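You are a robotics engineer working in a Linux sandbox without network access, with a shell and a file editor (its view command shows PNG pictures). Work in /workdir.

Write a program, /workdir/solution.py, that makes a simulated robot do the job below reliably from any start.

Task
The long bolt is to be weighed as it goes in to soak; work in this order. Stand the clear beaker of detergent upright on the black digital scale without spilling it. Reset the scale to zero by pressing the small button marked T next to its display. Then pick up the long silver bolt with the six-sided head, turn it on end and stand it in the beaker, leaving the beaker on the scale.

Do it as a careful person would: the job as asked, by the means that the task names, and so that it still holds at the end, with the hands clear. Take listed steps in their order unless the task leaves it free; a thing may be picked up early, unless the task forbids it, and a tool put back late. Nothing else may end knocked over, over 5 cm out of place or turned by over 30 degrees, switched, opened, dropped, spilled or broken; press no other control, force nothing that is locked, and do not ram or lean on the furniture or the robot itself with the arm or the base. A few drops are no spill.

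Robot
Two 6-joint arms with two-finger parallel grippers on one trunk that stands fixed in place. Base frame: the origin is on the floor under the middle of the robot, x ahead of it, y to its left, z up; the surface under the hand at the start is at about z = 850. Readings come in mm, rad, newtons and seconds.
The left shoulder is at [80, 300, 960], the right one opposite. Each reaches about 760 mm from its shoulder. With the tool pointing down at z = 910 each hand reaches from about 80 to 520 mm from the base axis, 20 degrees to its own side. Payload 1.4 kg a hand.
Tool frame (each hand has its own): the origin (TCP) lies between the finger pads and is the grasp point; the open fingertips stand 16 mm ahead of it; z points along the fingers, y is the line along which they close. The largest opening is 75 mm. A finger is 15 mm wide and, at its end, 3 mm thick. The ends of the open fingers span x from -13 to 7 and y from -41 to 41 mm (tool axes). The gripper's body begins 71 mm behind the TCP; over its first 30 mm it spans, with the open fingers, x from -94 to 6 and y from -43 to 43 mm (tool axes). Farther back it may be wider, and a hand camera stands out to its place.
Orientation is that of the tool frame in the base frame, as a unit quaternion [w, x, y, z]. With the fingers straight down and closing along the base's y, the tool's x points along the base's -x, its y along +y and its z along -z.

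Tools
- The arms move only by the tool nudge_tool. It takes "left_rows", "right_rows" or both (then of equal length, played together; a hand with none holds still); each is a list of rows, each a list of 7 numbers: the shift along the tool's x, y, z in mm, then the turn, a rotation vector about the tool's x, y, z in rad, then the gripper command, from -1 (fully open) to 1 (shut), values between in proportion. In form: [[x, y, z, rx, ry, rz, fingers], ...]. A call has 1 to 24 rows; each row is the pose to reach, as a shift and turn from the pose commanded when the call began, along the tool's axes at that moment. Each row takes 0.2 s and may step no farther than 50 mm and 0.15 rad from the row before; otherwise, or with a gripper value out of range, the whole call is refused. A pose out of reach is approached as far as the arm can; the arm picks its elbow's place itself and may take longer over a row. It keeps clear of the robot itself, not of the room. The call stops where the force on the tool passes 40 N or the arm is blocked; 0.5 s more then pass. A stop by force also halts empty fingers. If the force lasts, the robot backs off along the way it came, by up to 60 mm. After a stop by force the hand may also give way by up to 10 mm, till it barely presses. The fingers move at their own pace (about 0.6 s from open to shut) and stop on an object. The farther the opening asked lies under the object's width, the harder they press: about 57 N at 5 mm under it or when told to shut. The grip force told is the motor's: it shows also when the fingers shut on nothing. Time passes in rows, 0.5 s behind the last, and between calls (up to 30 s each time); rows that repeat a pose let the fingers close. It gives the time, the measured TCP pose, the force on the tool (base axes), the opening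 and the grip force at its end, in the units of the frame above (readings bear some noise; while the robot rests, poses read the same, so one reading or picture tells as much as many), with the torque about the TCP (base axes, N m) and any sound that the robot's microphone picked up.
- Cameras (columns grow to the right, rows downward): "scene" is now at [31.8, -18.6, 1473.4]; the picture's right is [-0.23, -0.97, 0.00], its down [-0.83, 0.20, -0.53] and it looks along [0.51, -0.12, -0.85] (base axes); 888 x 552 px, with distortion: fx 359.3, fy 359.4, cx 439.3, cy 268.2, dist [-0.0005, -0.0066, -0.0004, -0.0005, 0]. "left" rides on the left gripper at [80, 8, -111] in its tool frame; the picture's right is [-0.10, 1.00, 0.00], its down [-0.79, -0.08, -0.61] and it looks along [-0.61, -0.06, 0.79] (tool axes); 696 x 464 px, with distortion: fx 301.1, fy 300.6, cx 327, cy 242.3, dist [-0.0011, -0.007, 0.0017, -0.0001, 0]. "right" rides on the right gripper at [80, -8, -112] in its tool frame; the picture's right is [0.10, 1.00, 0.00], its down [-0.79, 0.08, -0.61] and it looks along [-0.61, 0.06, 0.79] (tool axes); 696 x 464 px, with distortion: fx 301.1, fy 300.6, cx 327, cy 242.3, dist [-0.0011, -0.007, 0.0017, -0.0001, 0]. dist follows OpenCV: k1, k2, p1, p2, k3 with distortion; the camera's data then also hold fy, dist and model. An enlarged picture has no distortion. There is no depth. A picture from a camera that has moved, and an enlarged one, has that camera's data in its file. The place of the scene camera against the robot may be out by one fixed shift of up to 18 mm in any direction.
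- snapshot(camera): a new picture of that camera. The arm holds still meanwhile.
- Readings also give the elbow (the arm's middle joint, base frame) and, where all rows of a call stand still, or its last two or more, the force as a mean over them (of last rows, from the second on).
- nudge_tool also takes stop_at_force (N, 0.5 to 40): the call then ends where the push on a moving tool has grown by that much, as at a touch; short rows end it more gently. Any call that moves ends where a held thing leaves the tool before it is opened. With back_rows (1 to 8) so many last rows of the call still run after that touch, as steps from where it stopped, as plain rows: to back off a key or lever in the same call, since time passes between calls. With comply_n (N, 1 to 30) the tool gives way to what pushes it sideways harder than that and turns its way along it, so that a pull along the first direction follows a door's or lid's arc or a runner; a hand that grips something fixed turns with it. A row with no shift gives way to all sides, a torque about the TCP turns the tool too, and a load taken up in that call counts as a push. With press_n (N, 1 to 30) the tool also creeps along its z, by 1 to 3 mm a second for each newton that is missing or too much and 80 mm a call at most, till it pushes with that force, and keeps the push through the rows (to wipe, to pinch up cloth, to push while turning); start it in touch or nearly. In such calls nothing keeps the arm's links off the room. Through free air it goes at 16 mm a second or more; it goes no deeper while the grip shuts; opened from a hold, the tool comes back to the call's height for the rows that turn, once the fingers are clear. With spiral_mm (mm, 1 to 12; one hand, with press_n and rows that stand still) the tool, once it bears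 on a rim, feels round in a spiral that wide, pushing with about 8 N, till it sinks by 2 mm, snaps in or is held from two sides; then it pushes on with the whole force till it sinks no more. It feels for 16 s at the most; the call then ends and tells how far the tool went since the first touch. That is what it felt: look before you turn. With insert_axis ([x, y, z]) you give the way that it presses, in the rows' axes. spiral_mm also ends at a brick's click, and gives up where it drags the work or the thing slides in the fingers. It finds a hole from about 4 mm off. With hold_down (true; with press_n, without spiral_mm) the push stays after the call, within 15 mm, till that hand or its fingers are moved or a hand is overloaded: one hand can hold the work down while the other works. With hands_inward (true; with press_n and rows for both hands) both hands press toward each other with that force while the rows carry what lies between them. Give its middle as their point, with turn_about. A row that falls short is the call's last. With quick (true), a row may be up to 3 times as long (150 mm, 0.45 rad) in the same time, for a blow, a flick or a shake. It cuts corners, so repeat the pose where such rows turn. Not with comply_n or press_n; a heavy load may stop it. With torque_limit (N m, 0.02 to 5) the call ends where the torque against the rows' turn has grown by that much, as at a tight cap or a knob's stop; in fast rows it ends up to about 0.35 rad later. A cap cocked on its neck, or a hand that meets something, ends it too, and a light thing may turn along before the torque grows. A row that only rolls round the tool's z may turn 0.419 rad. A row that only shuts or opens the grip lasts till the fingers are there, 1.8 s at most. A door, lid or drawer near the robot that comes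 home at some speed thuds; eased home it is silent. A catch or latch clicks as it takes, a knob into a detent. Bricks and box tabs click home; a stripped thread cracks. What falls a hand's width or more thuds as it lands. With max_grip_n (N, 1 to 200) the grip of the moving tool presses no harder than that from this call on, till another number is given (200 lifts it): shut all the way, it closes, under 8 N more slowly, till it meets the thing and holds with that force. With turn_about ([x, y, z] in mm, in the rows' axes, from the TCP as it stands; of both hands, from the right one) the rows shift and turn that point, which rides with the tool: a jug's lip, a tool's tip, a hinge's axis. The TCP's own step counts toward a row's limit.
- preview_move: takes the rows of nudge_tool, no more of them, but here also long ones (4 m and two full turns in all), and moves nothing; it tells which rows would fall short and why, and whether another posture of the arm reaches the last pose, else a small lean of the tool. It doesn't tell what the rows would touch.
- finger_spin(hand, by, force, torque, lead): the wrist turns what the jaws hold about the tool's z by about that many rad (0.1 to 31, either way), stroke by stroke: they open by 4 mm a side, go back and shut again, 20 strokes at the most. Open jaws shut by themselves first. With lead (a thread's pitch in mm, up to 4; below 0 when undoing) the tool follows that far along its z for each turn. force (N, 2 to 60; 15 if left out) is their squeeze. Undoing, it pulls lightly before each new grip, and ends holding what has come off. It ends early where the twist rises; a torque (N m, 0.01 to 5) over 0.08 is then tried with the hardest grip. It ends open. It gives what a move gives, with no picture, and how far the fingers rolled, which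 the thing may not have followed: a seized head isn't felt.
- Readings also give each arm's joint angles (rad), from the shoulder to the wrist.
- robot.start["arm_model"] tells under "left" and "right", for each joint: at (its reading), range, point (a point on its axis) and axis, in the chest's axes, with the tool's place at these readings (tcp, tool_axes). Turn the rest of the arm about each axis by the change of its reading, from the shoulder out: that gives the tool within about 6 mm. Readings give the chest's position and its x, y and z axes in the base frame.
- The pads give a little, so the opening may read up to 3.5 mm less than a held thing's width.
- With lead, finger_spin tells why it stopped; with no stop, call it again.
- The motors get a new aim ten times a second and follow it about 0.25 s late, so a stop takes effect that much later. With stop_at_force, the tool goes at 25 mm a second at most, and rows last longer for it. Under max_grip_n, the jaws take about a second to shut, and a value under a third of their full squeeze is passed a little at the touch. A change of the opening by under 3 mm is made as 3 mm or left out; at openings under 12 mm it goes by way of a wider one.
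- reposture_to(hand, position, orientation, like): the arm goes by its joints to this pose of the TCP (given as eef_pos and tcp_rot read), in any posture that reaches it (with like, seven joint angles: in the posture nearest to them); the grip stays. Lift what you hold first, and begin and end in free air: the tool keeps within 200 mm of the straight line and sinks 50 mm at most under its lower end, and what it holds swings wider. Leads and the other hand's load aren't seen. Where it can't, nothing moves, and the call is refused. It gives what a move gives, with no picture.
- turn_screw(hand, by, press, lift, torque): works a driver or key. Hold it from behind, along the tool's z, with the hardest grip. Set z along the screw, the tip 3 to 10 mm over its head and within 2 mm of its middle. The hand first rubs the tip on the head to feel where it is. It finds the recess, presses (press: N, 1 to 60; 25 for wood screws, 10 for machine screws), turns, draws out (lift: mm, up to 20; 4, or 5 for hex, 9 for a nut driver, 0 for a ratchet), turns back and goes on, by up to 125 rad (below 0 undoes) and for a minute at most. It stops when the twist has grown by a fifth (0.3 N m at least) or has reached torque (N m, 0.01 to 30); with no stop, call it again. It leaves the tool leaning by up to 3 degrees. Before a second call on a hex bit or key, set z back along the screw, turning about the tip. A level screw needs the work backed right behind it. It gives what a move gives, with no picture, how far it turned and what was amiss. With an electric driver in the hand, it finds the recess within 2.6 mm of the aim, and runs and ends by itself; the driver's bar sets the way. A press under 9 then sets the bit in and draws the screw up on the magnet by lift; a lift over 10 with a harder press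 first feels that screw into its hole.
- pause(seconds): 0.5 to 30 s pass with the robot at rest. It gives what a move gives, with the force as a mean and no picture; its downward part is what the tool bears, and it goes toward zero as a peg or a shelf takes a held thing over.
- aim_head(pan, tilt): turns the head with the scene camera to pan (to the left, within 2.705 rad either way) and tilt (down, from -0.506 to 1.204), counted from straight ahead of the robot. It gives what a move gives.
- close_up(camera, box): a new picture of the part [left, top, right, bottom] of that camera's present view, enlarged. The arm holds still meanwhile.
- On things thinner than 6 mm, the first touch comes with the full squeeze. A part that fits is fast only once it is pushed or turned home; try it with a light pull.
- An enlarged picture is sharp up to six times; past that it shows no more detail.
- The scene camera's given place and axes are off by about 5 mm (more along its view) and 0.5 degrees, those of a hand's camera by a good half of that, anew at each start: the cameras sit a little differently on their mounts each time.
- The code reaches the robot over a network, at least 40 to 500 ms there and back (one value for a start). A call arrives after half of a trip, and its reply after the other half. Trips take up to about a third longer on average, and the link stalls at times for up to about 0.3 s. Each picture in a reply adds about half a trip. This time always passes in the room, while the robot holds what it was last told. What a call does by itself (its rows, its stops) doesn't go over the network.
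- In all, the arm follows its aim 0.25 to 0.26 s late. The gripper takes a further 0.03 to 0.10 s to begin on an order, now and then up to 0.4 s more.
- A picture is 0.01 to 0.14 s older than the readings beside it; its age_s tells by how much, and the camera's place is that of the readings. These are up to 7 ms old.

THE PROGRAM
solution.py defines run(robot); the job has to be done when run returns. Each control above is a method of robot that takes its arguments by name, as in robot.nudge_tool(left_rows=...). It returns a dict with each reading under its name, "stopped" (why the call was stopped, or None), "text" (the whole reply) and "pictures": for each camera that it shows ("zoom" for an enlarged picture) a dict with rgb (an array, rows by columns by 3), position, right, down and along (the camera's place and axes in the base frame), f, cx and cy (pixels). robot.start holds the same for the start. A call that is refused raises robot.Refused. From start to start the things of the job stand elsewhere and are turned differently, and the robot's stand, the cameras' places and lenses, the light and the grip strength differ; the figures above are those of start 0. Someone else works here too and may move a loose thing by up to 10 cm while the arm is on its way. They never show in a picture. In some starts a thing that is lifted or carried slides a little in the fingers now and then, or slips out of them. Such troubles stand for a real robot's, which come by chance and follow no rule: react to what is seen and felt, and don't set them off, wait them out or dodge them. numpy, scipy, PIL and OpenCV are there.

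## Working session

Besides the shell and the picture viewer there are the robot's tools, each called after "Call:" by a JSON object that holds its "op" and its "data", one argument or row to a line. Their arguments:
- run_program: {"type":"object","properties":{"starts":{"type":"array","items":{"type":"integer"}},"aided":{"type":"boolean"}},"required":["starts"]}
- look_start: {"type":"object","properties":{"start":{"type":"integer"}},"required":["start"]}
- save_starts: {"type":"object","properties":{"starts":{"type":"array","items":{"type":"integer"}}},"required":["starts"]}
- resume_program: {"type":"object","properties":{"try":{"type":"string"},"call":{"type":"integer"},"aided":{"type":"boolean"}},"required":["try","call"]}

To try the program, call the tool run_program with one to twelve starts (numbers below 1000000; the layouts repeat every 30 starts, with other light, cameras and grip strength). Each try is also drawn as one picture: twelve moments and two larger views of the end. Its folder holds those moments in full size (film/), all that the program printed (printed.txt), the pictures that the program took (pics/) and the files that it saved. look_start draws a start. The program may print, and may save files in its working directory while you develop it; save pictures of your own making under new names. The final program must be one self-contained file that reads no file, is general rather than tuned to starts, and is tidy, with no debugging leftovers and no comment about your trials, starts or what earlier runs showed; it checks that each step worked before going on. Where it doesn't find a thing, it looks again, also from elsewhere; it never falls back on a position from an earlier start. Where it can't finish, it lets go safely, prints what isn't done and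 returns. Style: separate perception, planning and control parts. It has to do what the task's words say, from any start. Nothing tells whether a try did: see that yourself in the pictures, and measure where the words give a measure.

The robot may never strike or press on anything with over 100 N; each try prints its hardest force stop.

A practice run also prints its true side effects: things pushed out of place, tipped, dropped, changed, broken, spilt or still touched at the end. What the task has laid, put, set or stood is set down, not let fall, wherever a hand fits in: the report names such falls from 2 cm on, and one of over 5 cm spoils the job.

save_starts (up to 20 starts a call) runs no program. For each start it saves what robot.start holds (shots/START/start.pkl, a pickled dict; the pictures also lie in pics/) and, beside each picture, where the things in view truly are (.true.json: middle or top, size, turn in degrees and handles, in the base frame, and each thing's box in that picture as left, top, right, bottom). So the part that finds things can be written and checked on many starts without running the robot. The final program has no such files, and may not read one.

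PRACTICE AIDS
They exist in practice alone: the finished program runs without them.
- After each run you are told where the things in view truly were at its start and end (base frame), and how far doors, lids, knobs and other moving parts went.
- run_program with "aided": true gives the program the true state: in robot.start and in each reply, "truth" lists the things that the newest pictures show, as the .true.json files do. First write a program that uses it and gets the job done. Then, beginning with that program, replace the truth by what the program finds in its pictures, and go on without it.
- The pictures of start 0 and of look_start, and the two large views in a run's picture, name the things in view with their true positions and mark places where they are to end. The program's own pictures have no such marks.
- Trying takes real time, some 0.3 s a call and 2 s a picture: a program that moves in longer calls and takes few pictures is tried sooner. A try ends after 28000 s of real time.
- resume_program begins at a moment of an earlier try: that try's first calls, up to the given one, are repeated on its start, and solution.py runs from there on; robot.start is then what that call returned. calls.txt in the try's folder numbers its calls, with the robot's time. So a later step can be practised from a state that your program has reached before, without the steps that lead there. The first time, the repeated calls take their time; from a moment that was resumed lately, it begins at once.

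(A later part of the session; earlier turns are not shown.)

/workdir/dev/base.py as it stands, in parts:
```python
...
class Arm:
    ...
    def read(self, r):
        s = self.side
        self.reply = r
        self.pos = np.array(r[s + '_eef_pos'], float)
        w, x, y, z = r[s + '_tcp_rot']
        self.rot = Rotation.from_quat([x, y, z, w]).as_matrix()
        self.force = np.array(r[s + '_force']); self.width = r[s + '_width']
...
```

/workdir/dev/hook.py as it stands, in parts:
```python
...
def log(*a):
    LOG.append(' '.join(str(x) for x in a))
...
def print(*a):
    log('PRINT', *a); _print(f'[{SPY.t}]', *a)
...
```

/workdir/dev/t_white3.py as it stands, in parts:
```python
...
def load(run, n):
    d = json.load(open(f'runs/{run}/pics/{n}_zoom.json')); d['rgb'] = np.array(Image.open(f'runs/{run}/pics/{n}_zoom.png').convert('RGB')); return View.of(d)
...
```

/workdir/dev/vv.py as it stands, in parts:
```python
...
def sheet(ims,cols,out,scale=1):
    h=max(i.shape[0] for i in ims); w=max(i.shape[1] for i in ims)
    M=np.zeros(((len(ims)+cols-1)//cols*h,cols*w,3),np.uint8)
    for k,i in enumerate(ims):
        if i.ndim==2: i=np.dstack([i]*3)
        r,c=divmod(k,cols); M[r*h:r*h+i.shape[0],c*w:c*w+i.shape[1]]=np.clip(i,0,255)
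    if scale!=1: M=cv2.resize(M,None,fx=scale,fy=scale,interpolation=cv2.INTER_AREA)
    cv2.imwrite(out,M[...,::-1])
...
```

```bash
cd /workdir; cat src/d_plan.py src/e_arm.py
```

```text
def cheapest(options):
    """The plan of the cheapest (cost, plan) pair, or None if every cost is infinite."""
    cost, plan = min(options, key=lambda option: option[0], default=(np.inf, None))
    return plan if cost < np.inf else None


# --- The beaker is taken from the side, the hand pointing straight out from its shoulder.

GRIP_HEIGHT = 66.0          # above the beaker's foot, unless the hand camera needs more room
STAND_OFF = 58.0            # from the beaker's axis, before and after the grip
CARRY_HEIGHT = 24.0         # of the beaker's foot above the pan
SPARE_REACH = 15.0          # in case the hand finds the beaker farther off than the head did


@dataclass
class Carry:
    side: str
    pitch: float
    depth: float            # the beaker's place on the pan
    width: float


def beaker_hold(kin, foot, pitch, back=0.0, up=0.0, axis=UP):
    """The hand at the beaker, rolled with it if its axis leans to one side."""
    yaw = kin.azimuth(foot)
    roll = np.arcsin(axis @ heading(yaw - np.pi / 2))
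    rot = turn(roll * heading(yaw)) @ attitude(yaw, pitch)
    height = max(GRIP_HEIGHT, 16 - lowest(Pose(np.zeros(3), rot)))
    return Pose(foot + height * axis + up * UP - back * heading(yaw), rot)


def beaker_lookout(kin, foot):
    yaw = kin.azimuth(foot)
    return Pose(foot + 140 * UP - 100 * heading(yaw), attitude(yaw, np.radians(40)))


def plan_carry(kins, foot, scale):
    """The arm, its pitch and a place as near the middle of the pan as it reaches with ease."""
    room = PAN_HALF - BEAKER_RADIUS
    options = []
    for (side, kin), degrees in itertools.product(kins.items(), range(56, 77, 2)):
        pitch = np.radians(degrees)
        lifted = at_height(foot, scale.pan[2] + CARRY_HEIGHT)
        poses = (beaker_lookout(kin, foot), beaker_hold(kin, foot, pitch, back=STAND_OFF),
                 beaker_hold(kin, foot, pitch), beaker_hold(kin, lifted, pitch))
        if kin.strain(*poses) == np.inf:
            continue
        taking = min(kin.strain(*poses, beaker_hold(kin, lifted, pitch, back=-SPARE_REACH)),
                     kin.strain(*poses) + 30)
        for depth, width in itertools.product(np.linspace(-room[0], 0, 8),
                                              np.linspace(-room[1], room[1], 9)):
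            spot = scale.pan_point(depth, width)
            setting = kin.strain(beaker_hold(kin, spot, pitch),
                                 beaker_hold(kin, spot, pitch, up=CARRY_HEIGHT))
            off_middle = np.hypot(depth, width)
            cost = taking + setting + (off_middle / 14) ** 2 + ((degrees - 58) / 7) ** 2
            options.append((cost, Carry(side, pitch, depth, width)))
    return cheapest(options)


# --- The button is pressed from above with the corner of the shut fingers.

def button_touch(kin, button, pitch):
    rot = attitude(kin.azimuth(button), pitch)
    return Pose(button - rot @ FINGER_CORNERS[0], rot)


def plan_press(kins, scale, beaker):
    """The arm and its pitch."""
    options = []
    for (side, kin), degrees in itertools.product(kins.items(), range(30, 61, 3)):
        touch = button_touch(kin, scale.button, np.radians(degrees))
        if hand_clears(touch, scale, beaker, floor=BENCH + 17):
            cost = kin.strain(touch, touch.shifted(50 * UP)) + ((degrees - 45) / 12) ** 2
            options.append((cost + (side == 'left'), (side, np.radians(degrees))))
    return cheapest(options)


def hand_clears(pose, scale, beaker, floor=BENCH + 40):
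    """Whether the hand keeps off the beaker, the scale and low things on the bench."""
    hull = pose.to_base(HAND_HULL)
    fingers = pose.to_base([[0, -20, 16], [0, 20, 16], [-15, -25, -25], [-15, 25, -25]])
    points = np.vstack([hull, fingers])
    at_beaker = ((np.linalg.norm((points - beaker)[:, :2], axis=1) < BEAKER_RADIUS + 28)
                 & (points[:, 2] < beaker[2] + BEAKER_HEIGHT + 20))
    at_scale = scale.covers(points, 4.0) & (points[:, 2] < scale.pan[2] - 3)
    return not (at_beaker.any() or at_scale.any() or hull[:, 2].min() < floor)


# --- The bolt is pinched just under its head, so that it hangs head up once the hand is level.
# --- Where no hand can take it so, it is first laid round by its middle.

PINCH_POINT = np.array([0.5, 0.0, 12.0])        # in the tool frame
NECK = 23.0                                     # from the end of the head to the pinch
PINCH_OPENING = 28.0


@dataclass
class Pinch:
    side: str
    along: float            # from the end of the head
    sense: int              # 1 where the tool's x points to the bolt's tip, else -1
    slant: float            # of the fingers toward the tool's x
    cant: float             # of the fingers round the bolt

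    def pose(self, bolt):
        """The pose at which the fingertips touch what the bolt lies on."""
        axis = self.sense * unit(level(bolt.axis))
        rot = (turn(self.cant * axis) @ np.array([axis, np.cross(-UP, axis), -UP]).T
               @ turn([0, self.slant, 0]))
        point = bolt.head + self.along * bolt.axis
        pose = Pose(point - rot @ PINCH_POINT, rot)
        sunk = point[2] - BOLT_AXIS_HEIGHT - lowest(pose)
        return pose.shifted((sunk + (BOLT_RADIUS + 3) * abs(np.sin(self.cant))) * UP)

    def lookout(self, bolt):
        """The pose from which the hand camera sees the whole bolt."""
        rot = self.pose(bolt).rot
        sight = rot @ [0, 0, 75] if abs(self.slant) < 0.5 else 70 * unit(rot[:, 2] - UP)
        return Pose(bolt.middle - sight, rot)

    def cost(self, kins, bolt, scale, beaker):
        pose = self.pose(bolt)
        strain = kins[self.side].strain(pose, pose.shifted(45 * UP))
        if strain == np.inf or not hand_clears(pose, scale, beaker):
            return np.inf
        lookout = self.lookout(bolt)
        if kins[self.side].slack(lookout) < 0 or not hand_clears(lookout, scale, beaker):
            return np.inf
        return strain + (self.cant / np.radians(6)) ** 2

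    def held(self, bolt):
        """The bolt in the tool frame."""
        return Bolt(*self.pose(bolt).to_local([bolt.head, bolt.tip]))


@dataclass
class Insertion:
    """The bolt goes into the beaker along its own axis, its tip leading away from the robot."""
    hover: Pose
    seated: Pose


def plan_insertion(kin, held, beaker):
    """(cost, Insertion) for a bolt held like that (tool frame)."""
    yaw = kin.azimuth(beaker)
    slant = np.arctan2(held.axis[2], held.axis[0])
    depth = BEAKER_HEIGHT - BEAKER_FLOOR
    options = [(np.inf, None)]
    for lean in np.radians(np.arange(-14, 19, 2)):
        rot = attitude(yaw, np.pi / 2 - slant + lean)
        tip = beaker + BEAKER_FLOOR * UP + depth / 2 * np.tan(lean) * heading(yaw)
        seated = Pose(tip - rot @ held.tip, rot)
        hover = seated.shifted(-(depth + 24) / np.cos(lean) * (rot @ held.axis))
        room = lowest(seated) - beaker[2]
        if room > 16:
            cost = (kin.strain(seated, hover) + ((lean - np.radians(3)) / np.radians(7)) ** 2
                    + (max(32 - room, 0) / 10) ** 2)
            options.append((cost, Insertion(hover, seated)))
    return min(options, key=lambda option: option[0])


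def neck_pinches(kins, beaker):
    """Each pinch under the head from which the bolt can be stood in the beaker, with a cost."""
    any_bolt = Bolt(np.zeros(3), BOLT_LENGTH * heading(0.0))
    for side, slant in itertools.product(kins, np.radians([-4, 2, 8, 14, 20])):
        pinch = Pinch(side, NECK, 1, slant, 0.0)
        cost = plan_insertion(kins[side], pinch.held(any_bolt), beaker)[0]
        if cost < np.inf:
            yield cost, pinch


def plan_neck_pinch(kins, bolt, scale, beaker, dearest):
    options = []
    for (onward, upright), cant in itertools.product(neck_pinches(kins, beaker),
                                                     np.radians([-14, -7, 0, 7, 14])):
        pinch = replace(upright, cant=cant)
        cost = pinch.cost(kins, bolt, scale, beaker)
        options.append((onward + cost if cost < dearest else np.inf, pinch))
    return cheapest(options)


def plan_relay(kins, bolt, scale, beaker, bare):
    """A pinch at the middle and a place to lay the bolt; bare holds points of the free mat."""
    pinches = []
    for side, sense, slant, cant in itertools.product(
            kins, (1, -1), np.radians(np.arange(-56, 17, 8)), np.radians(np.arange(-20, 21, 5))):
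        pinch = Pinch(side, BOLT_LENGTH / 2 - 4, sense, slant, cant)
        cost = pinch.cost(kins, bolt, scale, beaker) + (slant / np.radians(22)) ** 2
        if cost < np.inf:
            pinches.append((cost, pinch))
    onward = sorted(neck_pinches(kins, beaker), key=lambda option: option[0])[:3]
    surround = np.array(list(itertools.product(np.linspace(-90, 90, 9), (-45, -15, 15, 45), (0,))))
    places = []
    for x, y, yaw in itertools.product(np.arange(330, 481, 25), np.arange(-280, 281, 40),
                                       np.radians(np.arange(75, 286, 15))):
        middle = np.array([x, y, BENCH + BOLT_AXIS_HEIGHT])
        if bare.query(middle + surround @ turn([0, 0, yaw]).T)[0].max() < 30:
            laid = Bolt(*(middle + np.outer([-0.5, 0.5], BOLT_LENGTH * heading(yaw))))
            cost = min((cost + pinch.cost(kins, laid, scale, beaker) for cost, pinch in onward),
                       default=np.inf)
            if cost < np.inf:
                places.append((cost + norm(middle - bolt.middle) / 200, laid))
    pinches, places = (sorted(found, key=lambda option: option[0])[:count]
                       for found, count in ((pinches, 14), (places, 70)))
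    return cheapest((taking + placing + pinch.cost(kins, laid, scale, beaker), (pinch, laid))
                    for (taking, pinch), (placing, laid) in itertools.product(pinches, places))


# ---------------------------------------------------------------------------------------------
# Control
# ---------------------------------------------------------------------------------------------

ATTEMPTS = 12


class Trouble(Exception):
    """A step did not go as planned; the job looks again and carries on from what it sees."""


def need(thing, complaint):
    if thing is None or (isinstance(thing, (bool, np.bool_)) and not thing):
        raise Trouble(complaint)
    return thing


def zoom_box(view, points):
    """The part of a view, in its own proportions and at most six times smaller, round points."""
    pixels = np.clip(view.project(np.asarray(points)), 0, view.size)
    low, high = pixels.min(0), pixels.max(0)
    extent = view.size * np.clip(((high - low) / view.size).max(), 1 / 6, 1)
    corner = np.clip((low + high - extent) / 2, 0, view.size - extent)
    return [int(value) for value in (*corner, *(corner + extent))]


def square(middle, half):
    return middle + np.array([[1, 1, 0], [1, -1, 0], [-1, 1, 0], [-1, -1, 0]]) * half


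class Arm:
    """One arm with its hand camera. Its joints are soft, so it is steered by its readings."""

    CREEP = 4.0

    def __init__(self, robot, side):
        self.robot, self.side = robot, side
        self.outward = 1 if side == 'left' else -1
        self.kin = Kinematics(robot.start['arm_model'][side],
                              np.array(robot.start['chest position']))
        self.opening = FULL_OPENING
        self.mount_error = np.zeros(3)
        self._read(robot.start)
        self.lens = View.of(robot.start['pictures'][side])
        self.mount = Pose(self.reading.to_local(self.lens.pose.pos),
                          self.reading.rot.T @ self.lens.pose.rot)

    def _read(self, reply):
        w, x, y, z = reply[self.side + '_tcp_rot']
        self.reading = Pose(np.array(reply[self.side + '_eef_pos'], float),
                            Rotation.from_quat([x, y, z, w]).as_matrix())
        self.width = reply[self.side + '_width']
        self.squeeze = reply[self.side + '_grip_force']
        self.clicked = 'click' in reply.get('text', '')
        self.dropped = 'left the tool' in (reply.get('stopped') or '')

    @property
    def pose(self):
        return self.kin.actual(self.reading)

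    def follow(self, path, **options):
        """Move the aim as a path leads on from the present pose."""
        start, *aims = [self.kin.reading(pose) for pose in (self.pose, *path)]
        fingers = 1 - 2 * self.opening / FULL_OPENING
        for leg in np.array_split(aims, (len(aims) + 15) // 16):
            rows = [[*map(float, start.to_local(aim.pos)),
                     *map(float, rotvec(start.rot.T @ aim.rot)), fingers] for aim in leg]
            try:
                reply = self.robot.nudge_tool(**{self.side + '_rows': rows}, **options)
            except self.robot.Refused as refusal:
                raise Trouble(f'a move of the {self.side} arm was refused: {refusal}') from None
            self._read(reply)
            if reply['stopped']:
                raise Trouble(reply['stopped'])
            start = leg[-1]

    def shift(self, shift, step=15.0):
        self.follow(straight_path(self.pose, self.pose.shifted(shift), step))

    def move(self, goal, step=25.0, within=None):
        """Go straight to a pose; with within, correct until the readings are that close to it."""
        need(self.kin.slack(goal) > -0.06, f'a pose is out of reach of the {self.side} arm')
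        self.follow(straight_path(self.pose, goal, step))
        if within:
            self.settle(goal, within)

    def settle(self, goal, within):
        for _ in range(6):
            if norm(goal.pos - self.pose.pos) < within:
                break
            self.follow(straight_path(self.pose, goal, 10.0))

    def travel(self, goal, floor=BENCH + 135, step=40.0, load=()):
        """Go to a pose far off, over the top of everything on the bench."""
        need(self.kin.slack(goal) > -0.06, f'a pose is out of reach of the {self.side} arm')
        self.follow(arched_path(self.kin, self.pose, goal, floor, step, load))
        self.settle(goal, 6.0)

    def feel(self, goal, way=-UP, early=8.0, push=6.0, ease=False):
        """Creep on until something clicks or the hand stalls, push behind its aim, as is expected
        from early before goal on. With ease, take the push off again. Tells how far short of goal
        it ended."""
        lag, self.clicked = 0.0, False
        for _ in range(40):
            before = self.pose.pos
            ahead = (goal.pos - before) @ way
            if ahead < -16:
                break
            if self.clicked or lag > (push if ahead < early else 20):
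                if ease:
                    self.shift(-0.8 * lag * way)
                return ahead
            self.shift(self.CREEP * way + 0.5 * (goal.pos - before - ahead * way))
            moved = (self.pose.pos - before) @ way
            lag = lag + self.CREEP - moved if moved < 0.45 * self.CREEP else 0.0
        raise Trouble(f'the {self.side} hand met nothing where it should have')

    def park(self):
        yaw = self.outward * 0.35
        goal = Pose(self.kin.outpost(yaw, 340, BENCH + 300), attitude(yaw, 1.5))
        if norm(goal.pos - self.pose.pos) > 40:
            self.travel(goal)

    def grip(self, opening, force=200):
        self.opening = opening
        self.follow([self.pose] * 2, max_grip_n=force)

    def _placed(self, camera):
        """The pose that the hand camera really has when it is said to be at camera."""
        return Pose(self.pose.to_base(self.reading.to_local(camera.pos) + self.mount_error),
                    self.pose.rot @ self.reading.rot.T @ camera.rot)

    def look(self, points=None):
        """A picture of the hand camera, enlarged round points if they are given."""
        if points is None:
            picture = self.robot.snapshot(camera=self.side)['pictures'][self.side]
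        else:
            camera = Pose(self.reading.to_base(self.mount.pos), self.reading.rot @ self.mount.rot)
            box = zoom_box(replace(self.lens, pose=self._placed(camera)), points)
            picture = self.robot.close_up(camera=self.side, box=box)['pictures']['zoom']
        view = View.of(picture)
        return replace(view, pose=self._placed(view.pose))

    def calibrate_camera(self):
        """With the hand parked, its open fingertips show against the wall."""
        frame = self.pose.to_base([[5, 55, 30], [5, -55, 30], [-15, 55, 0], [-15, -55, 0]])
        error = find_mount_error(self.look(frame), self.pose)
        if error is not None:
            self.mount_error += error

    def calibrate_joints(self, scale, mat_heading, aside):
        """Face the scale and learn from the mat and the display where the hand really is."""
        post = self.kin.outpost(self.kin.azimuth(scale.display) + aside, 425, BENCH + 155)
        yaw = bearing(scale.display - post)
        self.travel(Pose(post, attitude(yaw, 0.35)))
        view = self.look()
        levelling = level_camera(view, view.pose.pos + 140 * heading(yaw), 170, mat_heading,
                                 np.radians(7.5), 14)
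        if levelling is None:
            return False
        swing, rise = levelling
        tcp = view.pose.pos + rise * UP + swing @ (self.pose.pos - view.pose.pos)
        self.kin.calibrate(self.reading, Pose(tcp, swing @ self.pose.rot))
        seen = find_scale(self.look(square(scale.display, 110)), scale.display, blurred=True)
        if seen is None or norm(seen.button - scale.button) > 55:
            return False
        self.kin.trim += level(scale.button - seen.button)
        return True


class Head:
    """The scene camera. Where it does not find a thing, it turns and looks again."""

    AIMS = [(0.0, 0.9), (0.4, 0.95), (-0.4, 0.95), (0.0, 1.15), (0.0, 0.65)]

    def __init__(self, robot):
        self.robot = robot
        self.skew, self.rise = np.eye(3), 0.0
        self.aimed = self.lens = self.mat_heading = None

    def _placed(self, view):
        return replace(view, pose=Pose(view.pose.pos + self.rise * UP, view.pose.rot @ self.skew))

    def aim(self, pan, tilt):
        if self.aimed != (pan, tilt):
            self.robot.aim_head(pan=pan, tilt=tilt)
            self.aimed = (pan, tilt)
            self.lens = View.of(self.robot.snapshot(camera='scene')['pictures']['scene'])

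    def look(self, points):
        box = zoom_box(self._placed(self.lens), points)
        picture = self.robot.close_up(camera='scene', box=box)['pictures']['zoom']
        return self._placed(View.of(picture))

    def overview(self):
        x0, x1, y0, y1 = WORK_AREA
        return self.look(list(itertools.product((x0 + 40, x1), (y0 + 40, y1 - 40), (BENCH,))))

    def _search(self, attempt, name):
        for aim in self.AIMS:
            self.aim(*aim)
            found = attempt()
            if found is not None:
                return found
        raise Trouble(f'{name} is not to be seen')

    def calibrate(self):
        def attempt():
            middle = np.array([500.0, 0.0, BENCH])
            view = self.look(square(middle, 150))
            self.mat_heading = find_mat_heading(view, middle)
            if self.mat_heading is None:
                return None
            levelling = level_camera(view, middle, 160, self.mat_heading, np.radians(2), 30)
            return levelling and (view.pose.rot, *levelling)

        axes, swing, rise = self._search(attempt, 'the mat')
        self.skew, self.rise = self.skew @ axes.T @ swing @ axes, self.rise + rise

    def see_scale(self, display, before=None):
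        """The scale whose display lies about there, and whether it reads zero. If its button is
        where it was before, that alone places it, whatever stands before its display."""
        view = self.look(square(display, 95))
        button = before and find_t_mark(view, before.button, before.right)
        if button is not None and norm(button - before.button) < 6:
            scale = Scale(before.display + button - before.button, button, before.right)
        else:
            scale = find_scale(view, display)
        return scale and replace(scale, zero=reads_zero(view, scale))

    def locate_scale(self, before=None):
        def attempt():
            scale = before and self.see_scale(before.display, before)
            if scale is None:
                rough = [display for display, _ in display_outlines(
                    Patch.of_work_area(self.overview(), BENCH + SCALE_HEIGHT, 0.8))]
                scale = next(filter(None, map(self.see_scale, rough[:5])), None)
            return scale

        return self._search(attempt, 'the scale')

    def hidden(self, point, beaker):
        """Whether the beaker stands in the line of sight to a point."""
        sight = np.linspace(point, self.lens.pose.pos, 150) - beaker
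        return bool(np.any((np.linalg.norm(sight[:, :2], axis=1) < BEAKER_RADIUS + 8)
                           & (sight[:, 2] < BEAKER_HEIGHT + 8)))

    def locate_beaker(self, scale):
        def attempt():
            overview = self.overview()
            for foot in search_beakers(overview):
                foot = scale.supported(overview, foot)
                seen = fit_beaker(self.look(square(foot + 20 * UP, 85)), foot, 24 * np.eye(3)[:2])
                if seen is not None:
                    return seen.pos
            return None

        return self._search(attempt, 'the beaker')

    def locate_bolt(self, scale):
        def attempt():
            patch = Patch.of_work_area(self.overview(), BENCH + BOLT_AXIS_HEIGHT, 1.5)
            for middle, axis in search_bolts(patch):
                bolt = fit_bolt(self.look(square(middle, 100)), middle, axis, scale)
                if bolt is not None:
                    return bolt
            return None

        return self._search(attempt, 'the bolt')

    def bare_mat(self, bolt):
        """Points of the mat that are free but for the bolt, ready for distance queries."""
        view = self.look(square(np.array([420.0, 0.0, BENCH]), [170, 370, 0]))
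        studs = view.on_level(find_studs(view, [420.0, 0.0], [170, 400]), BENCH)
        return cKDTree(np.vstack([studs, np.linspace(bolt.head, bolt.tip, 6)]))
```

```bash
cd /workdir; cat dev/hook.py dev/hook_drop.py; ls dev runs
```

```text
# ---- development hooks
import pickle, time, traceback
np.set_printoptions(precision=1, suppress=True, linewidth=220)
LOG = []
def log(*a):
    LOG.append(' '.join(str(x) for x in a))
SHORT = {'cup of bath detergent': 'cup', 'long hex bolt': 'bolt', 'small digital scale': 'scale'}
class Spy:
    def __init__(self, robot):
        self._r = robot; self.start = robot.start; self.Refused = robot.Refused; self.truth = {}; self.n = 0; self.t = 0
        self._take(robot.start)
    def _take(self, r):
        for t in r.get('truth') or []:
            old = self.truth.get(t['name'])
            if t['name'] in SHORT and (old is None or old['centre'] != t['centre'] or old.get('tilt') != t.get('tilt')):
                log('      TRUTH', SHORT[t['name']], t['centre'], 'yaw', t.get('yaw'), 'tilt', t.get('tilt'), t.get('foot_top_z'))
            self.truth[t['name']] = t
        self.t = r.get('time', self.t)
    def __getattr__(self, name):
        def call(**k):
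            r = getattr(self._r, name)(**k); self.n += 1
            if name == 'nudge_tool':
                s = 'left' if 'left_rows' in k else 'right'
                extra = [l for l in r['text'].split('\n') if l.strip() and not l.startswith(('left', 'right', 'time', 'chest', 'head'))]
                a = ARMS[s]; w, x, y, z = r[s + '_tcp_rot']; p = a.kin.actual(Pose(np.array(r[s + '_eef_pos'], float), Rotation.from_quat([x, y, z, w]).as_matrix()))
                who = [f.name for f in traceback.extract_stack()[::-1][2:7] if f.name not in ('wrapped', 'work', 'run', '_run')][:3]
                log(f"   #{self.n} {r['time']} {s[0]} {len(k[s + '_rows'])}r", p.pos, f"p{np.degrees(np.arccos(-p.rot[2, 2])):.0f}", 'F', np.array(r[s + '_force']), 'w', r[s + '_width'], r[s + '_grip_force'], '<'.join(who), r['stopped'] or '', extra or '')
            self._take(r)
            return r
        return call
SPY = None; ARMS = {}
def _dump(kind, v, arm=None):
    tag = TAG[0] or [f.name for f in traceback.extract_stack()[::-1][2:6] if f.name not in ('attempt', '_search', 'wrapped', '<genexpr>')][0]
    d = dict(kind=kind, rgb=v.rgb.astype(np.uint8), pos=v.pose.pos, rot=v.pose.rot, focal=v.focal, centre=v.centre, dist=v.dist, truth=dict(SPY.truth), tag=tag,
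             arms={s: (a.pose.pos, a.pose.rot, a.width) for s, a in ARMS.items()})
    if arm: d.update(tcp=arm.pose.pos, tool=arm.pose.rot)
    log(f'   v{SPY.n:03d}', kind, tag)
    if DUMP: pickle.dump(d, open(f'v{SPY.n:03d}.pkl', 'wb'))
TAG = ['']; DUMP = True
_al, _hl, _ai = Arm.look, Head.look, Arm.__init__
def _alook(self, *a, **k):
    v = _al(self, *a, **k); _dump(self.side, v, self); return v
def _hlook(self, *a, **k):
    v = _hl(self, *a, **k); _dump('scene', v); return v
def _ainit(self, robot, side):
    _ai(self, robot, side); ARMS[side] = self
Arm.look, Head.look, Arm.__init__ = _alook, _hlook, _ainit
def _show(x):
    if isinstance(x, Scale): return f'Scale(btn {x.button} zero {x.zero})'
    if isinstance(x, Bolt): return f'Bolt(mid {x.middle} yaw {np.degrees(bearing(x.axis)):.0f} len {norm(x.tip - x.head):.0f} axis {x.axis * 100})'
    if isinstance(x, Pinch): return f'Pinch({x.side} at {x.along} s{x.sense} a{np.degrees(x.slant):.0f} b{np.degrees(x.cant):.0f})'
    if isinstance(x, Carry): return f'Carry({x.side} p{np.degrees(x.pitch):.0f} {x.depth:.0f} {x.width:.0f})'
    if isinstance(x, Pose): return f'{x.pos} tilt {np.degrees(np.arccos(min(x.rot[2, 2], 1))):.0f} to {np.degrees(bearing(x.rot[:, 2])):.0f}'
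    if isinstance(x, tuple): return '(' + ', '.join(map(_show, x)) + ')'
    if isinstance(x, np.ndarray) and x.shape == (3, 3): return f'rot{np.degrees(rotvec(x))}'
    if isinstance(x, float): return f'{x:.2f}'
    return str(x)
def _watch(name):
    f = globals()[name]
    def wrapped(*a, **k):
        r = f(*a, **k); log(' =', name, _show(r)); return r
    globals()[name] = wrapped
for _n in ('find_mount_error', 'level_camera', 'find_scale', 'reads_zero', 'fit_beaker', 'fit_bolt', 'track_bolt', 'plan_carry', 'plan_press', 'plan_neck_pinch', 'plan_relay', 'find_held_bolt', 'bolt_in_beaker'):
    if _n in globals(): _watch(_n)
_print = print
def print(*a):
    log('PRINT', *a); _print(f'[{SPY.t}]', *a)
_run = run
def run(robot):
    global SPY
    SPY = Spy(robot)
    try:
        _run(SPY)
        _print('end', SPY.t, SPY.n)
    finally:
        for s, a in ARMS.items(): log(s, 'bend', np.degrees(a.kin.bend), 'trim', a.kin.trim, 'mount', a.mount_error)
        open('log.txt', 'w').write('\n'.join(LOG) + '\n')

import os
_cb = Job.carry_beaker
DROPS = [1]
def _carry(self, arm, held, pitch, spot):
    if not DROPS: return _cb(self, arm, held, pitch, spot)
    DROPS.pop()
    n = int(os.getcwd().split('start')[-1]) if 'start' in os.getcwd() else int(time.time())
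    offset = [-35, -28, -20, -12, -4, 30][(n // 30) % 6]
    start = arm.pose.to_base(held.pos)
    pts = np.linspace(start, spot, 200); edge = pts[self.scale.covers(pts).argmax()]; d = unit(level(spot - start))
    def drop(*a, **k):
        log('DROP', offset, edge + offset * d); _print('drop', offset, os.getcwd())
        arm.opening = 75; arm.follow([arm.pose.shifted(3 * d), arm.pose.shifted(8 * d)])
        arm.opening = 0; arm.follow([arm.pose.shifted(8 * d)], max_grip_n=25); arm.dropped = True
        raise Trouble('test drop')
    arm.feel = drop
    try: _cb(self, arm, held, pitch, at_height(edge + offset * d, spot[2]))
    finally: del arm.feel
Job.carry_beaker = _carry
def _stop(self): raise KeyboardInterrupt
Job.press_tare = _stop
_run2 = run
def run(robot):
    try: _run2(robot)
    except KeyboardInterrupt: _print('placed', SPY.t, SPY.n)
dev:
base.py
ends.py
err.py
final_013.py
final_020.py
final_021.py
hook.py
hook_drop.py
jd.pkl
kin.py
lat.py
lat2.py
lg.sh
mont.py
sheet2.py
src_012
src_021
stat.py
t.py
t1.py
t2.py
t3.py
t4.py
t5.py
t6.py
t_bolt.py
t_btn.py
t_carry.py
t_cup.py
t_joint.py
t_joint2.py
t_lean.py
t_lean2.py
t_lev.py
t_plan.py
t_plan2.py
t_scene.py
t_tshape.py
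t_white.py
t_white2.py
t_white3.py
tab.py
tp.py
vv.py
x1.py
x2.py
x3.py

runs:
003_start0
004_start0
005_start0
006_start1
006_start13
006_start19
006_start2
006_start21
006_start7
007_start3
008_start3
009_start1
009_start13
009_start21
009_start5
010_start10
010_start11
010_start12
010_start13
010_start4
010_start6
010_start8
010_start9
011_start10
011_start14
011_start15
011_start16
011_start17
011_start18
011_start4
011_start8
012_start0
012_start20
012_start22
012_start23
012_start24
012_start25
012_start26
012_start27
012_start28
012_start29
013_start100
013_start101
013_start102
013_start103
013_start104
013_start105
013_start106
013_start107
013_start108
013_start109
014_start102
015_start102
016_start102
017_start102
018_start102
019_start110
019_start111
019_start112
019_start113
019_start114
019_start115
019_start116
019_start117
019_start118
019_start119
020_start200
020_start201
020_start203
020_start204
020_start207
020_start210
020_start211
020_start212
020_start213
020_start214
021_start305
021_start306
021_start307
021_start308
021_start309
021_start312
021_start322
021_start325
021_start326
021_start327
022_start306
022_start312
022_start326
023_start312
024_start312
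025_start312
026_start366
026_start402
026_start426
026_start462
026_start486
026_start522
027_start385
027_start402
027_start426
027_start432
027_start449
027_start522
```

```bash
cd /workdir; cat dev/lg.sh; grep -n "plan_carry" runs/027_start432/log.txt | head; awk '/plan_carry/{f=1} f{print; n++} n>48{exit}' runs/027_start432/log.txt | cut -c1-220
```

```text
#!/bin/sh
# usage: lg.sh run from to
awk -v a=$2 -v b=$3 '{ if (match($0,/^   [#v][0-9]+/)) n=substr($0,5,RLENGTH-4)+0; if (n>=a && n<=b) print }' /workdir/runs/$1/log.txt | grep -v "<park" | sed 's/ F \[[^]]*\]//; s/shift<feel/feel/; s/<move_b[a-z]*//; s/settle<move/settle/' | awk '/TRUTH/{printf "%s", " |T" substr($0,12); next} /^ =/{printf "%s",$0; next} {printf "\n%s",$0}' | sed 's/  */ /g; s/yaw/y/g'; echo
42: = plan_carry Carry(right p64 -5 0)
81: = plan_carry Carry(right p64 -5 0)
176: = plan_carry None
183: = plan_carry None
190: = plan_carry None
197: = plan_carry None
204: = plan_carry None
211: = plan_carry None
218: = plan_carry None
225: = plan_carry None
 = plan_carry Carry(right p64 -5 0)
   #28 37.6 r 9r [ 532.7 -163.6 1108.6] p59 F [-5.1 -1.5 -3. ] w 75.0 0.1 travel<close_in_on_beaker<move_beaker  
   #29 39.8 r 8r [492.7  65.2 991.9] p41 F [-5.2 -5.6 -2.9] w 75.0 0.1 travel<close_in_on_beaker<move_beaker  
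   v030 right sight_beaker
 = fit_beaker [571.6 134.3 850.8] tilt 0 to 0
   #31 42.2 r 7r [528.2  97.  926. ] p65 F [-0.4 -0.1  3.6] w 75.0 0.1 move<close_in_on_beaker<move_beaker  
   #32 43.1 r 1r [526.5  97.  912.2] p63 F [3.1 1.4 0.6] w 75.0 0.0 settle<move<close_in_on_beaker  
   #33 43.9 r 1r [527.4  96.1 912.4] p64 F [1.5 1.1 0.1] w 75.0 0.0 settle<move<close_in_on_beaker  
   #34 44.8 r 1r [526.9  96.7 912.4] p64 F [ 1.4 -0.3 -0.9] w 75.0 0.0 settle<move<close_in_on_beaker  
   #35 45.6 r 1r [527.8  95.5 912.3] p64 F [ 2.5  3.5 -0.8] w 75.0 0.1 settle<move<close_in_on_beaker  
   #36 46.4 r 1r [526.4  95.4 911.4] p63 F [-0.4  0.  -2.3] w 75.0 0.1 settle<move<close_in_on_beaker  
   #37 47.3 r 1r [526.9  96.1 914.4] p64 F [ 1.3  1.  -0.8] w 75.0 0.1 settle<move<close_in_on_beaker  
   v038 right sight_beaker
 = fit_beaker [572.  133.8 855.5] tilt 0 to 0
   #39 50.1 r 10r [572.8 135.4 939.7] p66 F [-5.  -5.6 -0.6] w 75.0 0.2 move<move_beaker  
   #40 51.8 r 5r [572.9 134.9 922.8] p64 F [-4.1 -4.7  0.9] w 75.0 0.0 settle<move<move_beaker  
   #41 53.3 r 2r [572.2 135.8 921.8] p64 F [-3.7 -2.5  1.4] w 68.8 21.6 grip<move_beaker  
      TRUTH cup [564.0, 130.0, 898.0] yaw 93.0 tilt 0 [850.0, 945.0]
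   #42 55.1 r 6r [567.1 130.4 929.6] p60 F [-2.2 -1.6 -2.9] w 68.8 22.0 move<carry_beaker<_carry  
      TRUTH cup [558.0, 124.0, 904.0] yaw 93.0 tilt 3 [854.0, 955.0]
   #43 57.5 r 6r [572.5 133.3 948.5] p62 F [ 1.6  1.  -3.4] w 67.9 22.2 settle<move<carry_beaker  
      TRUTH cup [559.0, 122.0, 901.0] yaw 90.0 tilt 1 [853.0, 949.0]
   #44 58.9 r 4r [573.1 136.2 962. ] p64 F [ 2.7  1.4 -3. ] w 67.9 21.7 settle<move<carry_beaker  
      TRUTH cup [561.0, 125.0, 914.0] yaw 90.0 tilt 2 [864.0, 963.0]
   v045 right sight_beaker
 = fit_beaker None
   #46 62.3 r 8r [613.7  88.3 980.1] p67 F [2.9 2.3 0. ] w 39.6 0.0 move<carry_beaker<_carry stopped in row 8 (right hand): the held thing left the tool; the commanded pose is now the measured one ['stopped in row 8 (rig
      TRUTH cup [592.0, 93.0, 897.0] yaw 87.0 tilt 0 [850.0, 945.0]
   #47 63.3 r 2r [614.3  87.7 979.9] p67 F [1.3 1.5 0.3] w 16.8 0.1 grip<release_beaker<move_beaker  
   #48 65.2 r 6r [ 614.    87.2 1023.2] p67 F [-3.1 -2.9 -0.8] w 22.5 0.2 shift<release_beaker<move_beaker  
   #49 66.6 r 2r [ 614.    87.3 1023.2] p67 F [-3.2 -1.8 -2.4] w 74.8 0.1 grip<release_beaker<move_beaker  
   #50 68.7 r 7r [ 559.8   48.7 1030.6] p66 F [5.8 4.5 2.3] w 74.8 0.1 shift<release_beaker<move_beaker  
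PRINT Looking again: stopped in row 8 (right hand): the held thing left the tool; the commanded pose is now the measured one.
   #51 72.6 r 16r [ 375.7 -417.4 1149.7] p86 F [2.6 0.  4.5] w 74.8 0.1 travel<park<clear_hands  
   v052 scene overview
   v053 scene locate_beaker
 = fit_beaker [595.  95. 850.] tilt 0 to 0
   v054 scene see_scale
 = reads_zero True
 = plan_carry Carry(right p64 -5 0)
   #55 76.2 r 9r [ 534.8 -187.2 1111.9] p60 F [-1.5 -1.6 -0.4] w 74.8 0.0 travel<close_in_on_beaker<move_beaker  
   #56 78.5 r 8r [516.3  35.3 997.6] p41 F [-3.2 -2.3 -1.5] w 74.8 0.0 travel<close_in_on_beaker<move_beaker  
   #57 79.3 r 1r [515.2  34.8 990.8] p40 F [4.3 3.  3.4] w 74.8 0.1 settle<travel<close_in_on_beaker  
   v058 right sight_beaker
 = fit_beaker [594.2  94.3 854.8] tilt 0 to 0
   #59 81.8 r 7r [547.6  59.6 924.6] p64 F [-0.4 -1.4  1.5] w 74.8 0.0 move<close_in_on_beaker<move_beaker  
   #60 82.6 r 1r [547.3  60.  918.8] p64 F [1.9 1.1 1.4] w 74.8 0.0 settle<move<close_in_on_beaker  
   v061 right sight_beaker
 = fit_beaker [595.4  92.7 854.8] tilt 0 to 0
```

```bash
cd /workdir; sed -n 236,250p src/b_percept.py; cat dev/sheet2.py; cat dev/base.py | head -40; ls runs/027_start432/ | head -50
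```

```text
    """The beaker's pose from the outline of the detergent. Its foot is sought round a guess, up
    to as far as each of the vectors in freedom leads, either way; its lean is one of leans."""
    grain = view.focal[0] / norm(guess - view.pose.pos)      # pixels to the mm
    blues = {step: blueness(cv2.GaussianBlur(view.rgb, (0, 0), 0.5 * step * grain))
             for step in (2.0, 0.7)}

    def fit(lean):
        outline = liquid_outline(view, Pose(guess, lean))
        pixels = view.project(guess + outline)
        tangents = np.roll(pixels, -1, 0) - np.roll(pixels, 1, 0)
        inward = tangents[:, ::-1] * [1, -1] / np.linalg.norm(tangents, axis=1, keepdims=True)
        inward *= np.sign(((pixels.mean(0) - pixels) * inward).sum())
        spans = np.linalg.norm(freedom, axis=1)
        axes, foot, best = np.array(freedom) / spans[:, None], guess, []
        for step, blue in blues.items():
import sys, os
from PIL import Image, ImageDraw
run, names = sys.argv[1], sys.argv[2:]
W, H, cols = 444, 290, 3
sheet = Image.new('RGB', (W * cols, H * ((len(names) + cols - 1) // cols)))
for k, n in enumerate(names):
    im = Image.open(f'/workdir/runs/{run}/pics/{n}.png').convert('RGB'); im.thumbnail((W, H), Image.LANCZOS)
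    ImageDraw.Draw(im).text((3, 3), n, fill='yellow'); sheet.paste(im, (W * (k % cols), H * (k // cols)))
sheet.save('/workdir/view/sheet.png')
import numpy as np, cv2, pickle
from scipy.spatial.transform import Rotation

def unit(v):
    return np.asarray(v, float) / np.linalg.norm(v)
def wrap(a):
    return (a + np.pi) % (2 * np.pi) - np.pi
def turn(v):
    return Rotation.from_rotvec(v).as_matrix()
def rotvec(m):
    return Rotation.from_matrix(m).as_rotvec()
def attitude(yaw, pitch, roll=0.0):
    return turn([0, 0, yaw]) @ turn([0, np.pi - pitch, 0]) @ turn([0, 0, roll])
UP = np.array([0., 0., 1.])

class Kinematics:
    def __init__(self, model, chest):
        used = [0, 1, 3, 4, 5, 6]
        point = np.array(model['point'])[used] + chest
        axis = np.array(model['axis'])[used]
        rot = np.array(model['tool_axes']).T
        tcp = np.array(model['tcp']) + chest
        self.limits = np.array(model['range'])[used]
        self.foot = np.array([*point[0, :2], point[1, 2]])
        self.crank = np.linalg.norm(point[1] - self.foot)
        self.upper = np.linalg.norm(point[2] - point[1])
        self.fore = np.linalg.norm(point[3] - point[2])
        wrist = point[5] + axis[5] * ((point[4] - point[5]) @ axis[5])
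        self.link = np.linalg.norm(wrist - point[3])
        self.wrist = rot.T @ (wrist - tcp)
        self.sign = np.ones(6); self.zero = np.zeros(6)
        angles, axes = self._solve(tcp, rot)
        self.sign = np.sign(np.sum(axes * axis, axis=1))
        self.zero = np.array(model['at'])[used] - self.sign * angles
    def _solve(self, pos, rot):
        wrist = pos + rot @ self.wrist - self.foot
        yaw = np.arctan2(wrist[1], wrist[0])
        out = np.array([np.cos(yaw), np.sin(yaw), 0]); side = np.cross(UP, out)
        along = rot[:, 2]
        link = unit(along - side * (along @ side))
calls.txt
film
film.png
log.txt
pics
printed.txt
solution.py
v010.pkl
v011.pkl
v012.pkl
v013.pkl
v015.pkl
v016.pkl
v018.pkl
v019.pkl
v021.pkl
v022.pkl
v024.pkl
v025.pkl
v026.pkl
v027.pkl
v030.pkl
v038.pkl
v045.pkl
v052.pkl
v053.pkl
v054.pkl
v058.pkl
v061.pkl
v063.pkl
v068.pkl
v071.pkl
v084.pkl
v088.pkl
v096.pkl
v097.pkl
v098.pkl
v099.pkl
v100.pkl
v101.pkl
v102.pkl
v103.pkl
v104.pkl
v105.pkl
v106.pkl
v107.pkl
v108.pkl
v109.pkl
v110.pkl
v111.pkl
```

```bash
cd /workdir; bash dev/lg.sh 027_start432 61 101 | cut -c1-240; ls runs/027_start432/pics | head -40; python dev/sheet2.py 027_start432 045_zoom 068_zoom 071_zoom 2>&1 | tail -1
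```

```text
 v061 right sight_beaker = fit_beaker [595.4 92.7 854.8] tilt 0 to 0
 #62 83.7 r 1r [548.2 58.4 918.9] p64 w 74.8 0.1 move<close_in_on_beaker 
 v063 right sight_beaker = fit_beaker [596.2 91.7 854.8] tilt 0 to 0
 #64 86.6 r 10r [594.8 91.4 919.9] p64 w 74.8 0.0 move 
 #65 88.0 r 2r [594.7 92.1 920.1] p64 w 68.8 21.6 grip |T cup [592.0, 93.0, 898.0] y 87.0 tilt 0 [850.0, 945.0]
 #66 89.9 r 6r [589.7 88. 928.4] p60 w 68.8 21.6 move<carry_beaker<_carry |T cup [586.0, 88.0, 904.0] y 87.0 tilt 4 [854.0, 955.0]
 #67 91.5 r 5r [595.8 92.3 958. ] p64 w 68.3 18.7 settle<carry_beaker |T cup [589.0, 91.0, 899.0] y 81.0 tilt 1 [851.0, 947.0]
 v068 right sight_beaker = fit_beaker None
 #69 94.0 r 8r [635.9 36.8 967.8] p65 w 68.3 22.8 move<carry_beaker<_carry |T cup [629.0, 37.0, 910.0] y 76.0 tilt 1 [861.0, 958.0]
 #70 95.4 r 4r [637.4 36.1 958.2] p64 w 68.3 22.3 settle<carry_beaker |T cup [630.0, 37.0, 901.0] y 75.0 tilt 1 [853.0, 949.0]
 v071 right sight_beaker = fit_beaker [638.6 35.5 868.2] tilt 0 to -5
 #72 97.3 r 5r [634.8 32.1 965.7] p62 w 68.3 22.5 settle<carry_beaker<_carry |T cup [627.0, 33.0, 907.0] y 76.0 tilt 1 [858.0, 955.0] |T scale [709.0, -82.0, 859.0] y -89.0 tilt 0 [850.0, 868.0]
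 #73 98.7 r 4r [635.5 31.9 968. ] p62 w 68.3 22.5 settle<carry_beaker<_carry |T cup [628.0, 33.0, 908.0] y 76.0 tilt 1 [860.0, 957.0] |T scale [709.0, -81.0, 860.0] y -89.0 tilt 1 [850.0, 870.0]
 #74 100.2 r 4r [638.3 33.5 972.4] p63 w 68.3 22.9 settle<carry_beaker<_carry |T cup [632.0, 35.0, 912.0] y 76.0 tilt 2 [863.0, 961.0] |T scale [710.0, -80.0, 861.0] y -90.0 tilt 2 [849.0, 874.0]
 #75 101.0 r 1r [638.3 34.3 975.7] p63 w 68.3 22.6 settle<carry_beaker<_carry |T cup [632.0, 35.0, 915.0] y 76.0 tilt 2 [865.0, 964.0] |T scale [711.0, -80.0, 863.0] y -90.0 tilt 3 [849.0, 876.0]
 #76 101.9 r 1r [639.5 34.4 980.5] p64 w 68.3 22.2 settle<carry_beaker<_carry |T cup [634.0, 36.0, 920.0] y 76.0 tilt 3 [870.0, 970.0] |T scale [711.0, -80.0, 865.0] y -91.0 tilt 5 [848.0, 881.0]
 #77 104.1 r 8r [ 674.9 -0.7 1028.5] p70 w 68.3 22.5 move<carry_beaker<_carry |T cup [673.0, 9.0, 971.0] y 73.0 tilt 10 [916.0, 1026.0] |T scale [709.0, -92.0, 886.0] y -89.0 tilt 25 [842.0, 930.0]
 #78 106.4 r 8r [694.9 -45.6 988.9] p65 w 68.3 22.1 settle<carry_beaker |T cup [694.0, -45.0, 932.0] y 67.0 tilt 5 [880.0, 983.0] |T scale [714.0, -126.0, 859.0] y -82.0 tilt 0 [850.0, 868.0]
 #79 108.0 r 5r [686.8 -27.3 986.1] p64 w 68.3 22.3 settle<carry_beaker |T cup [685.0, -29.0, 928.0] y 68.0 tilt 4 [877.0, 980.0]
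 #80 108.8 r 1r [681.9 -24.3 976. ] p63 w 68.3 21.8 settle<carry_beaker |T cup [679.0, -26.0, 918.0] y 69.0 tilt 3 [867.0, 968.0]
 #81 109.7 r 1r [682.4 -22.9 976.1] p63 w 68.3 22.5 settle<carry_beaker |T cup [680.0, -24.0, 918.0] y 69.0 tilt 3 [867.0, 968.0]
 #82 110.5 r 1r [682.9 -22.4 976. ] p64 w 68.3 22.6 settle<carry_beaker |T cup [680.0, -23.0, 917.0] y 69.0 tilt 4 [867.0, 968.0]
 #83 111.4 r 1r [682. -22.9 977. ] p64 w 68.3 22.7 settle<carry_beaker |T cup [679.0, -24.0, 918.0] y 69.0 tilt 3 [867.0, 968.0]
 v084 right sight_beaker = fit_beaker [682. -22.8 876.3] tilt 1 to 36
 #85 113.0 r 4r [681.4 -23. 990.9] p64 w 68.3 22.1 settle<carry_beaker<_carry |T cup [679.0, -24.0, 932.0] y 69.0 tilt 4 [881.0, 983.0]
 #86 115.5 r 9r [ 723.6 -75.9 1016.4] p66 w 68.3 22.5 move<carry_beaker<_carry |T cup [722.0, -72.0, 958.0] y 64.0 tilt 6 [906.0, 1011.0]
 #87 117.2 r 5r [726.3 -78.6 989.9] p64 w 68.3 22.5 settle<carry_beaker |T cup [722.0, -75.0, 932.0] y 64.0 tilt 4 [881.0, 983.0]
 v088 right sight_beaker = fit_beaker [726.1 -78. 889.2] tilt 1 to -2
 #89 118.2 r 1r [726.4 -78.7 975.8] p63 w 68.3 22.6 feel<carry_beaker |T cup [721.0, -76.0, 917.0] y 64.0 tilt 3 [867.0, 966.0]
 #90 119.1 r 1r [727.8 -78.2 975.4] p63 w 68.3 21.9 feel<carry_beaker |T cup [723.0, -75.0, 917.0] y 64.0 tilt 3 [867.0, 967.0]
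 #91 119.9 r 1r [727.2 -78.6 975.2] p64 w 68.3 22.8 feel<carry_beaker 
 #92 120.8 r 1r [724.9 -79.6 978.5] p63 w 68.3 22.6 feel<carry_beaker |T cup [720.0, -76.0, 921.0] y 64.0 tilt 3 [871.0, 970.0]
 #93 121.8 r 2r [727.5 -78.8 992.1] p65 w 75.0 0.0 grip<release_beaker |T cup [721.0, -75.0, 915.0] y 64.0 tilt 0 [868.0, 963.0]
 #94 123.9 r 7r [ 666.1 -100.2 999.9] p65 w 75.0 0.1 shift<release_beaker 
 v096 scene overview
 v097 scene locate_beaker = fit_beaker [726.4 -72.3 868. ] tilt 0 to 0
 v098 scene see_scale = find_scale Scale(btn [ 639.7 -191.6 871. ] zero None) = reads_zero False
 v099 scene overview
 v100 scene locate_beaker = fit_beaker [726.4 -72.3 868. ] tilt 0 to 0
PRINT Looking again: the beaker does not stand on the pan.
 v101 scene overview
000_left.json
000_left.png
000_right.json
000_right.png
000_scene.json
000_scene.png
011_scene.json
011_scene.png
012_zoom.json
012_zoom.png
013_zoom.json
013_zoom.png
014_zoom.json
014_zoom.png
015_zoom.json
015_zoom.png
018_left.json
018_left.png
019_zoom.json
019_zoom.png
021_zoom.json
021_zoom.png
022_zoom.json
022_zoom.png
025_right.json
025_right.png
026_zoom.json
026_zoom.png
028_zoom.json
028_zoom.png
029_zoom.json
029_zoom.png
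030_zoom.json
030_zoom.png
032_zoom.json
032_zoom.png
036_zoom.json
036_zoom.png
045_zoom.json
045_zoom.png
FileNotFoundError: [Errno 2] No such file or directory: '/workdir/runs/027_start432/pics/068_zoom.png'
```

```bash
cd /workdir; python - <<'E'
import glob,re
tot=0;none=0
for f in sorted(glob.glob('runs/*/log.txt')):
    L=open(f).read().split('\n')
    for i,l in enumerate(L):
        if l.startswith(' = fit_beaker'):
            prev=[x for x in L[max(0,i-5):i] if x.startswith('   #')]
            if prev and 'carry_beaker' in prev[-1] and ('right' in L[i-1] or 'left' in L[i-1]):
                tot+=1
                if 'None' in l: none+=1; print(f,L[i-1])
print(tot,none)
E
python - <<'E'
import pickle,numpy as np
from PIL import Image
ims=[Image.fromarray(pickle.load(open(f'/workdir/runs/027_start432/v{n}.pkl','rb'))['rgb']).resize((464,310)) for n in ('045','068','071','084','088','063')]
s=Image.new('RGB',(464*3,620))
for k,i in enumerate(ims): s.paste(i,(464*(k%3),310*(k//3)))
s.save('/workdir/view/sheet.png')
E
```

```text
runs/022_start312/log.txt    v045 right sight_beaker
runs/027_start432/log.txt    v045 right sight_beaker
runs/027_start432/log.txt    v068 right sight_beaker
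275 3
```

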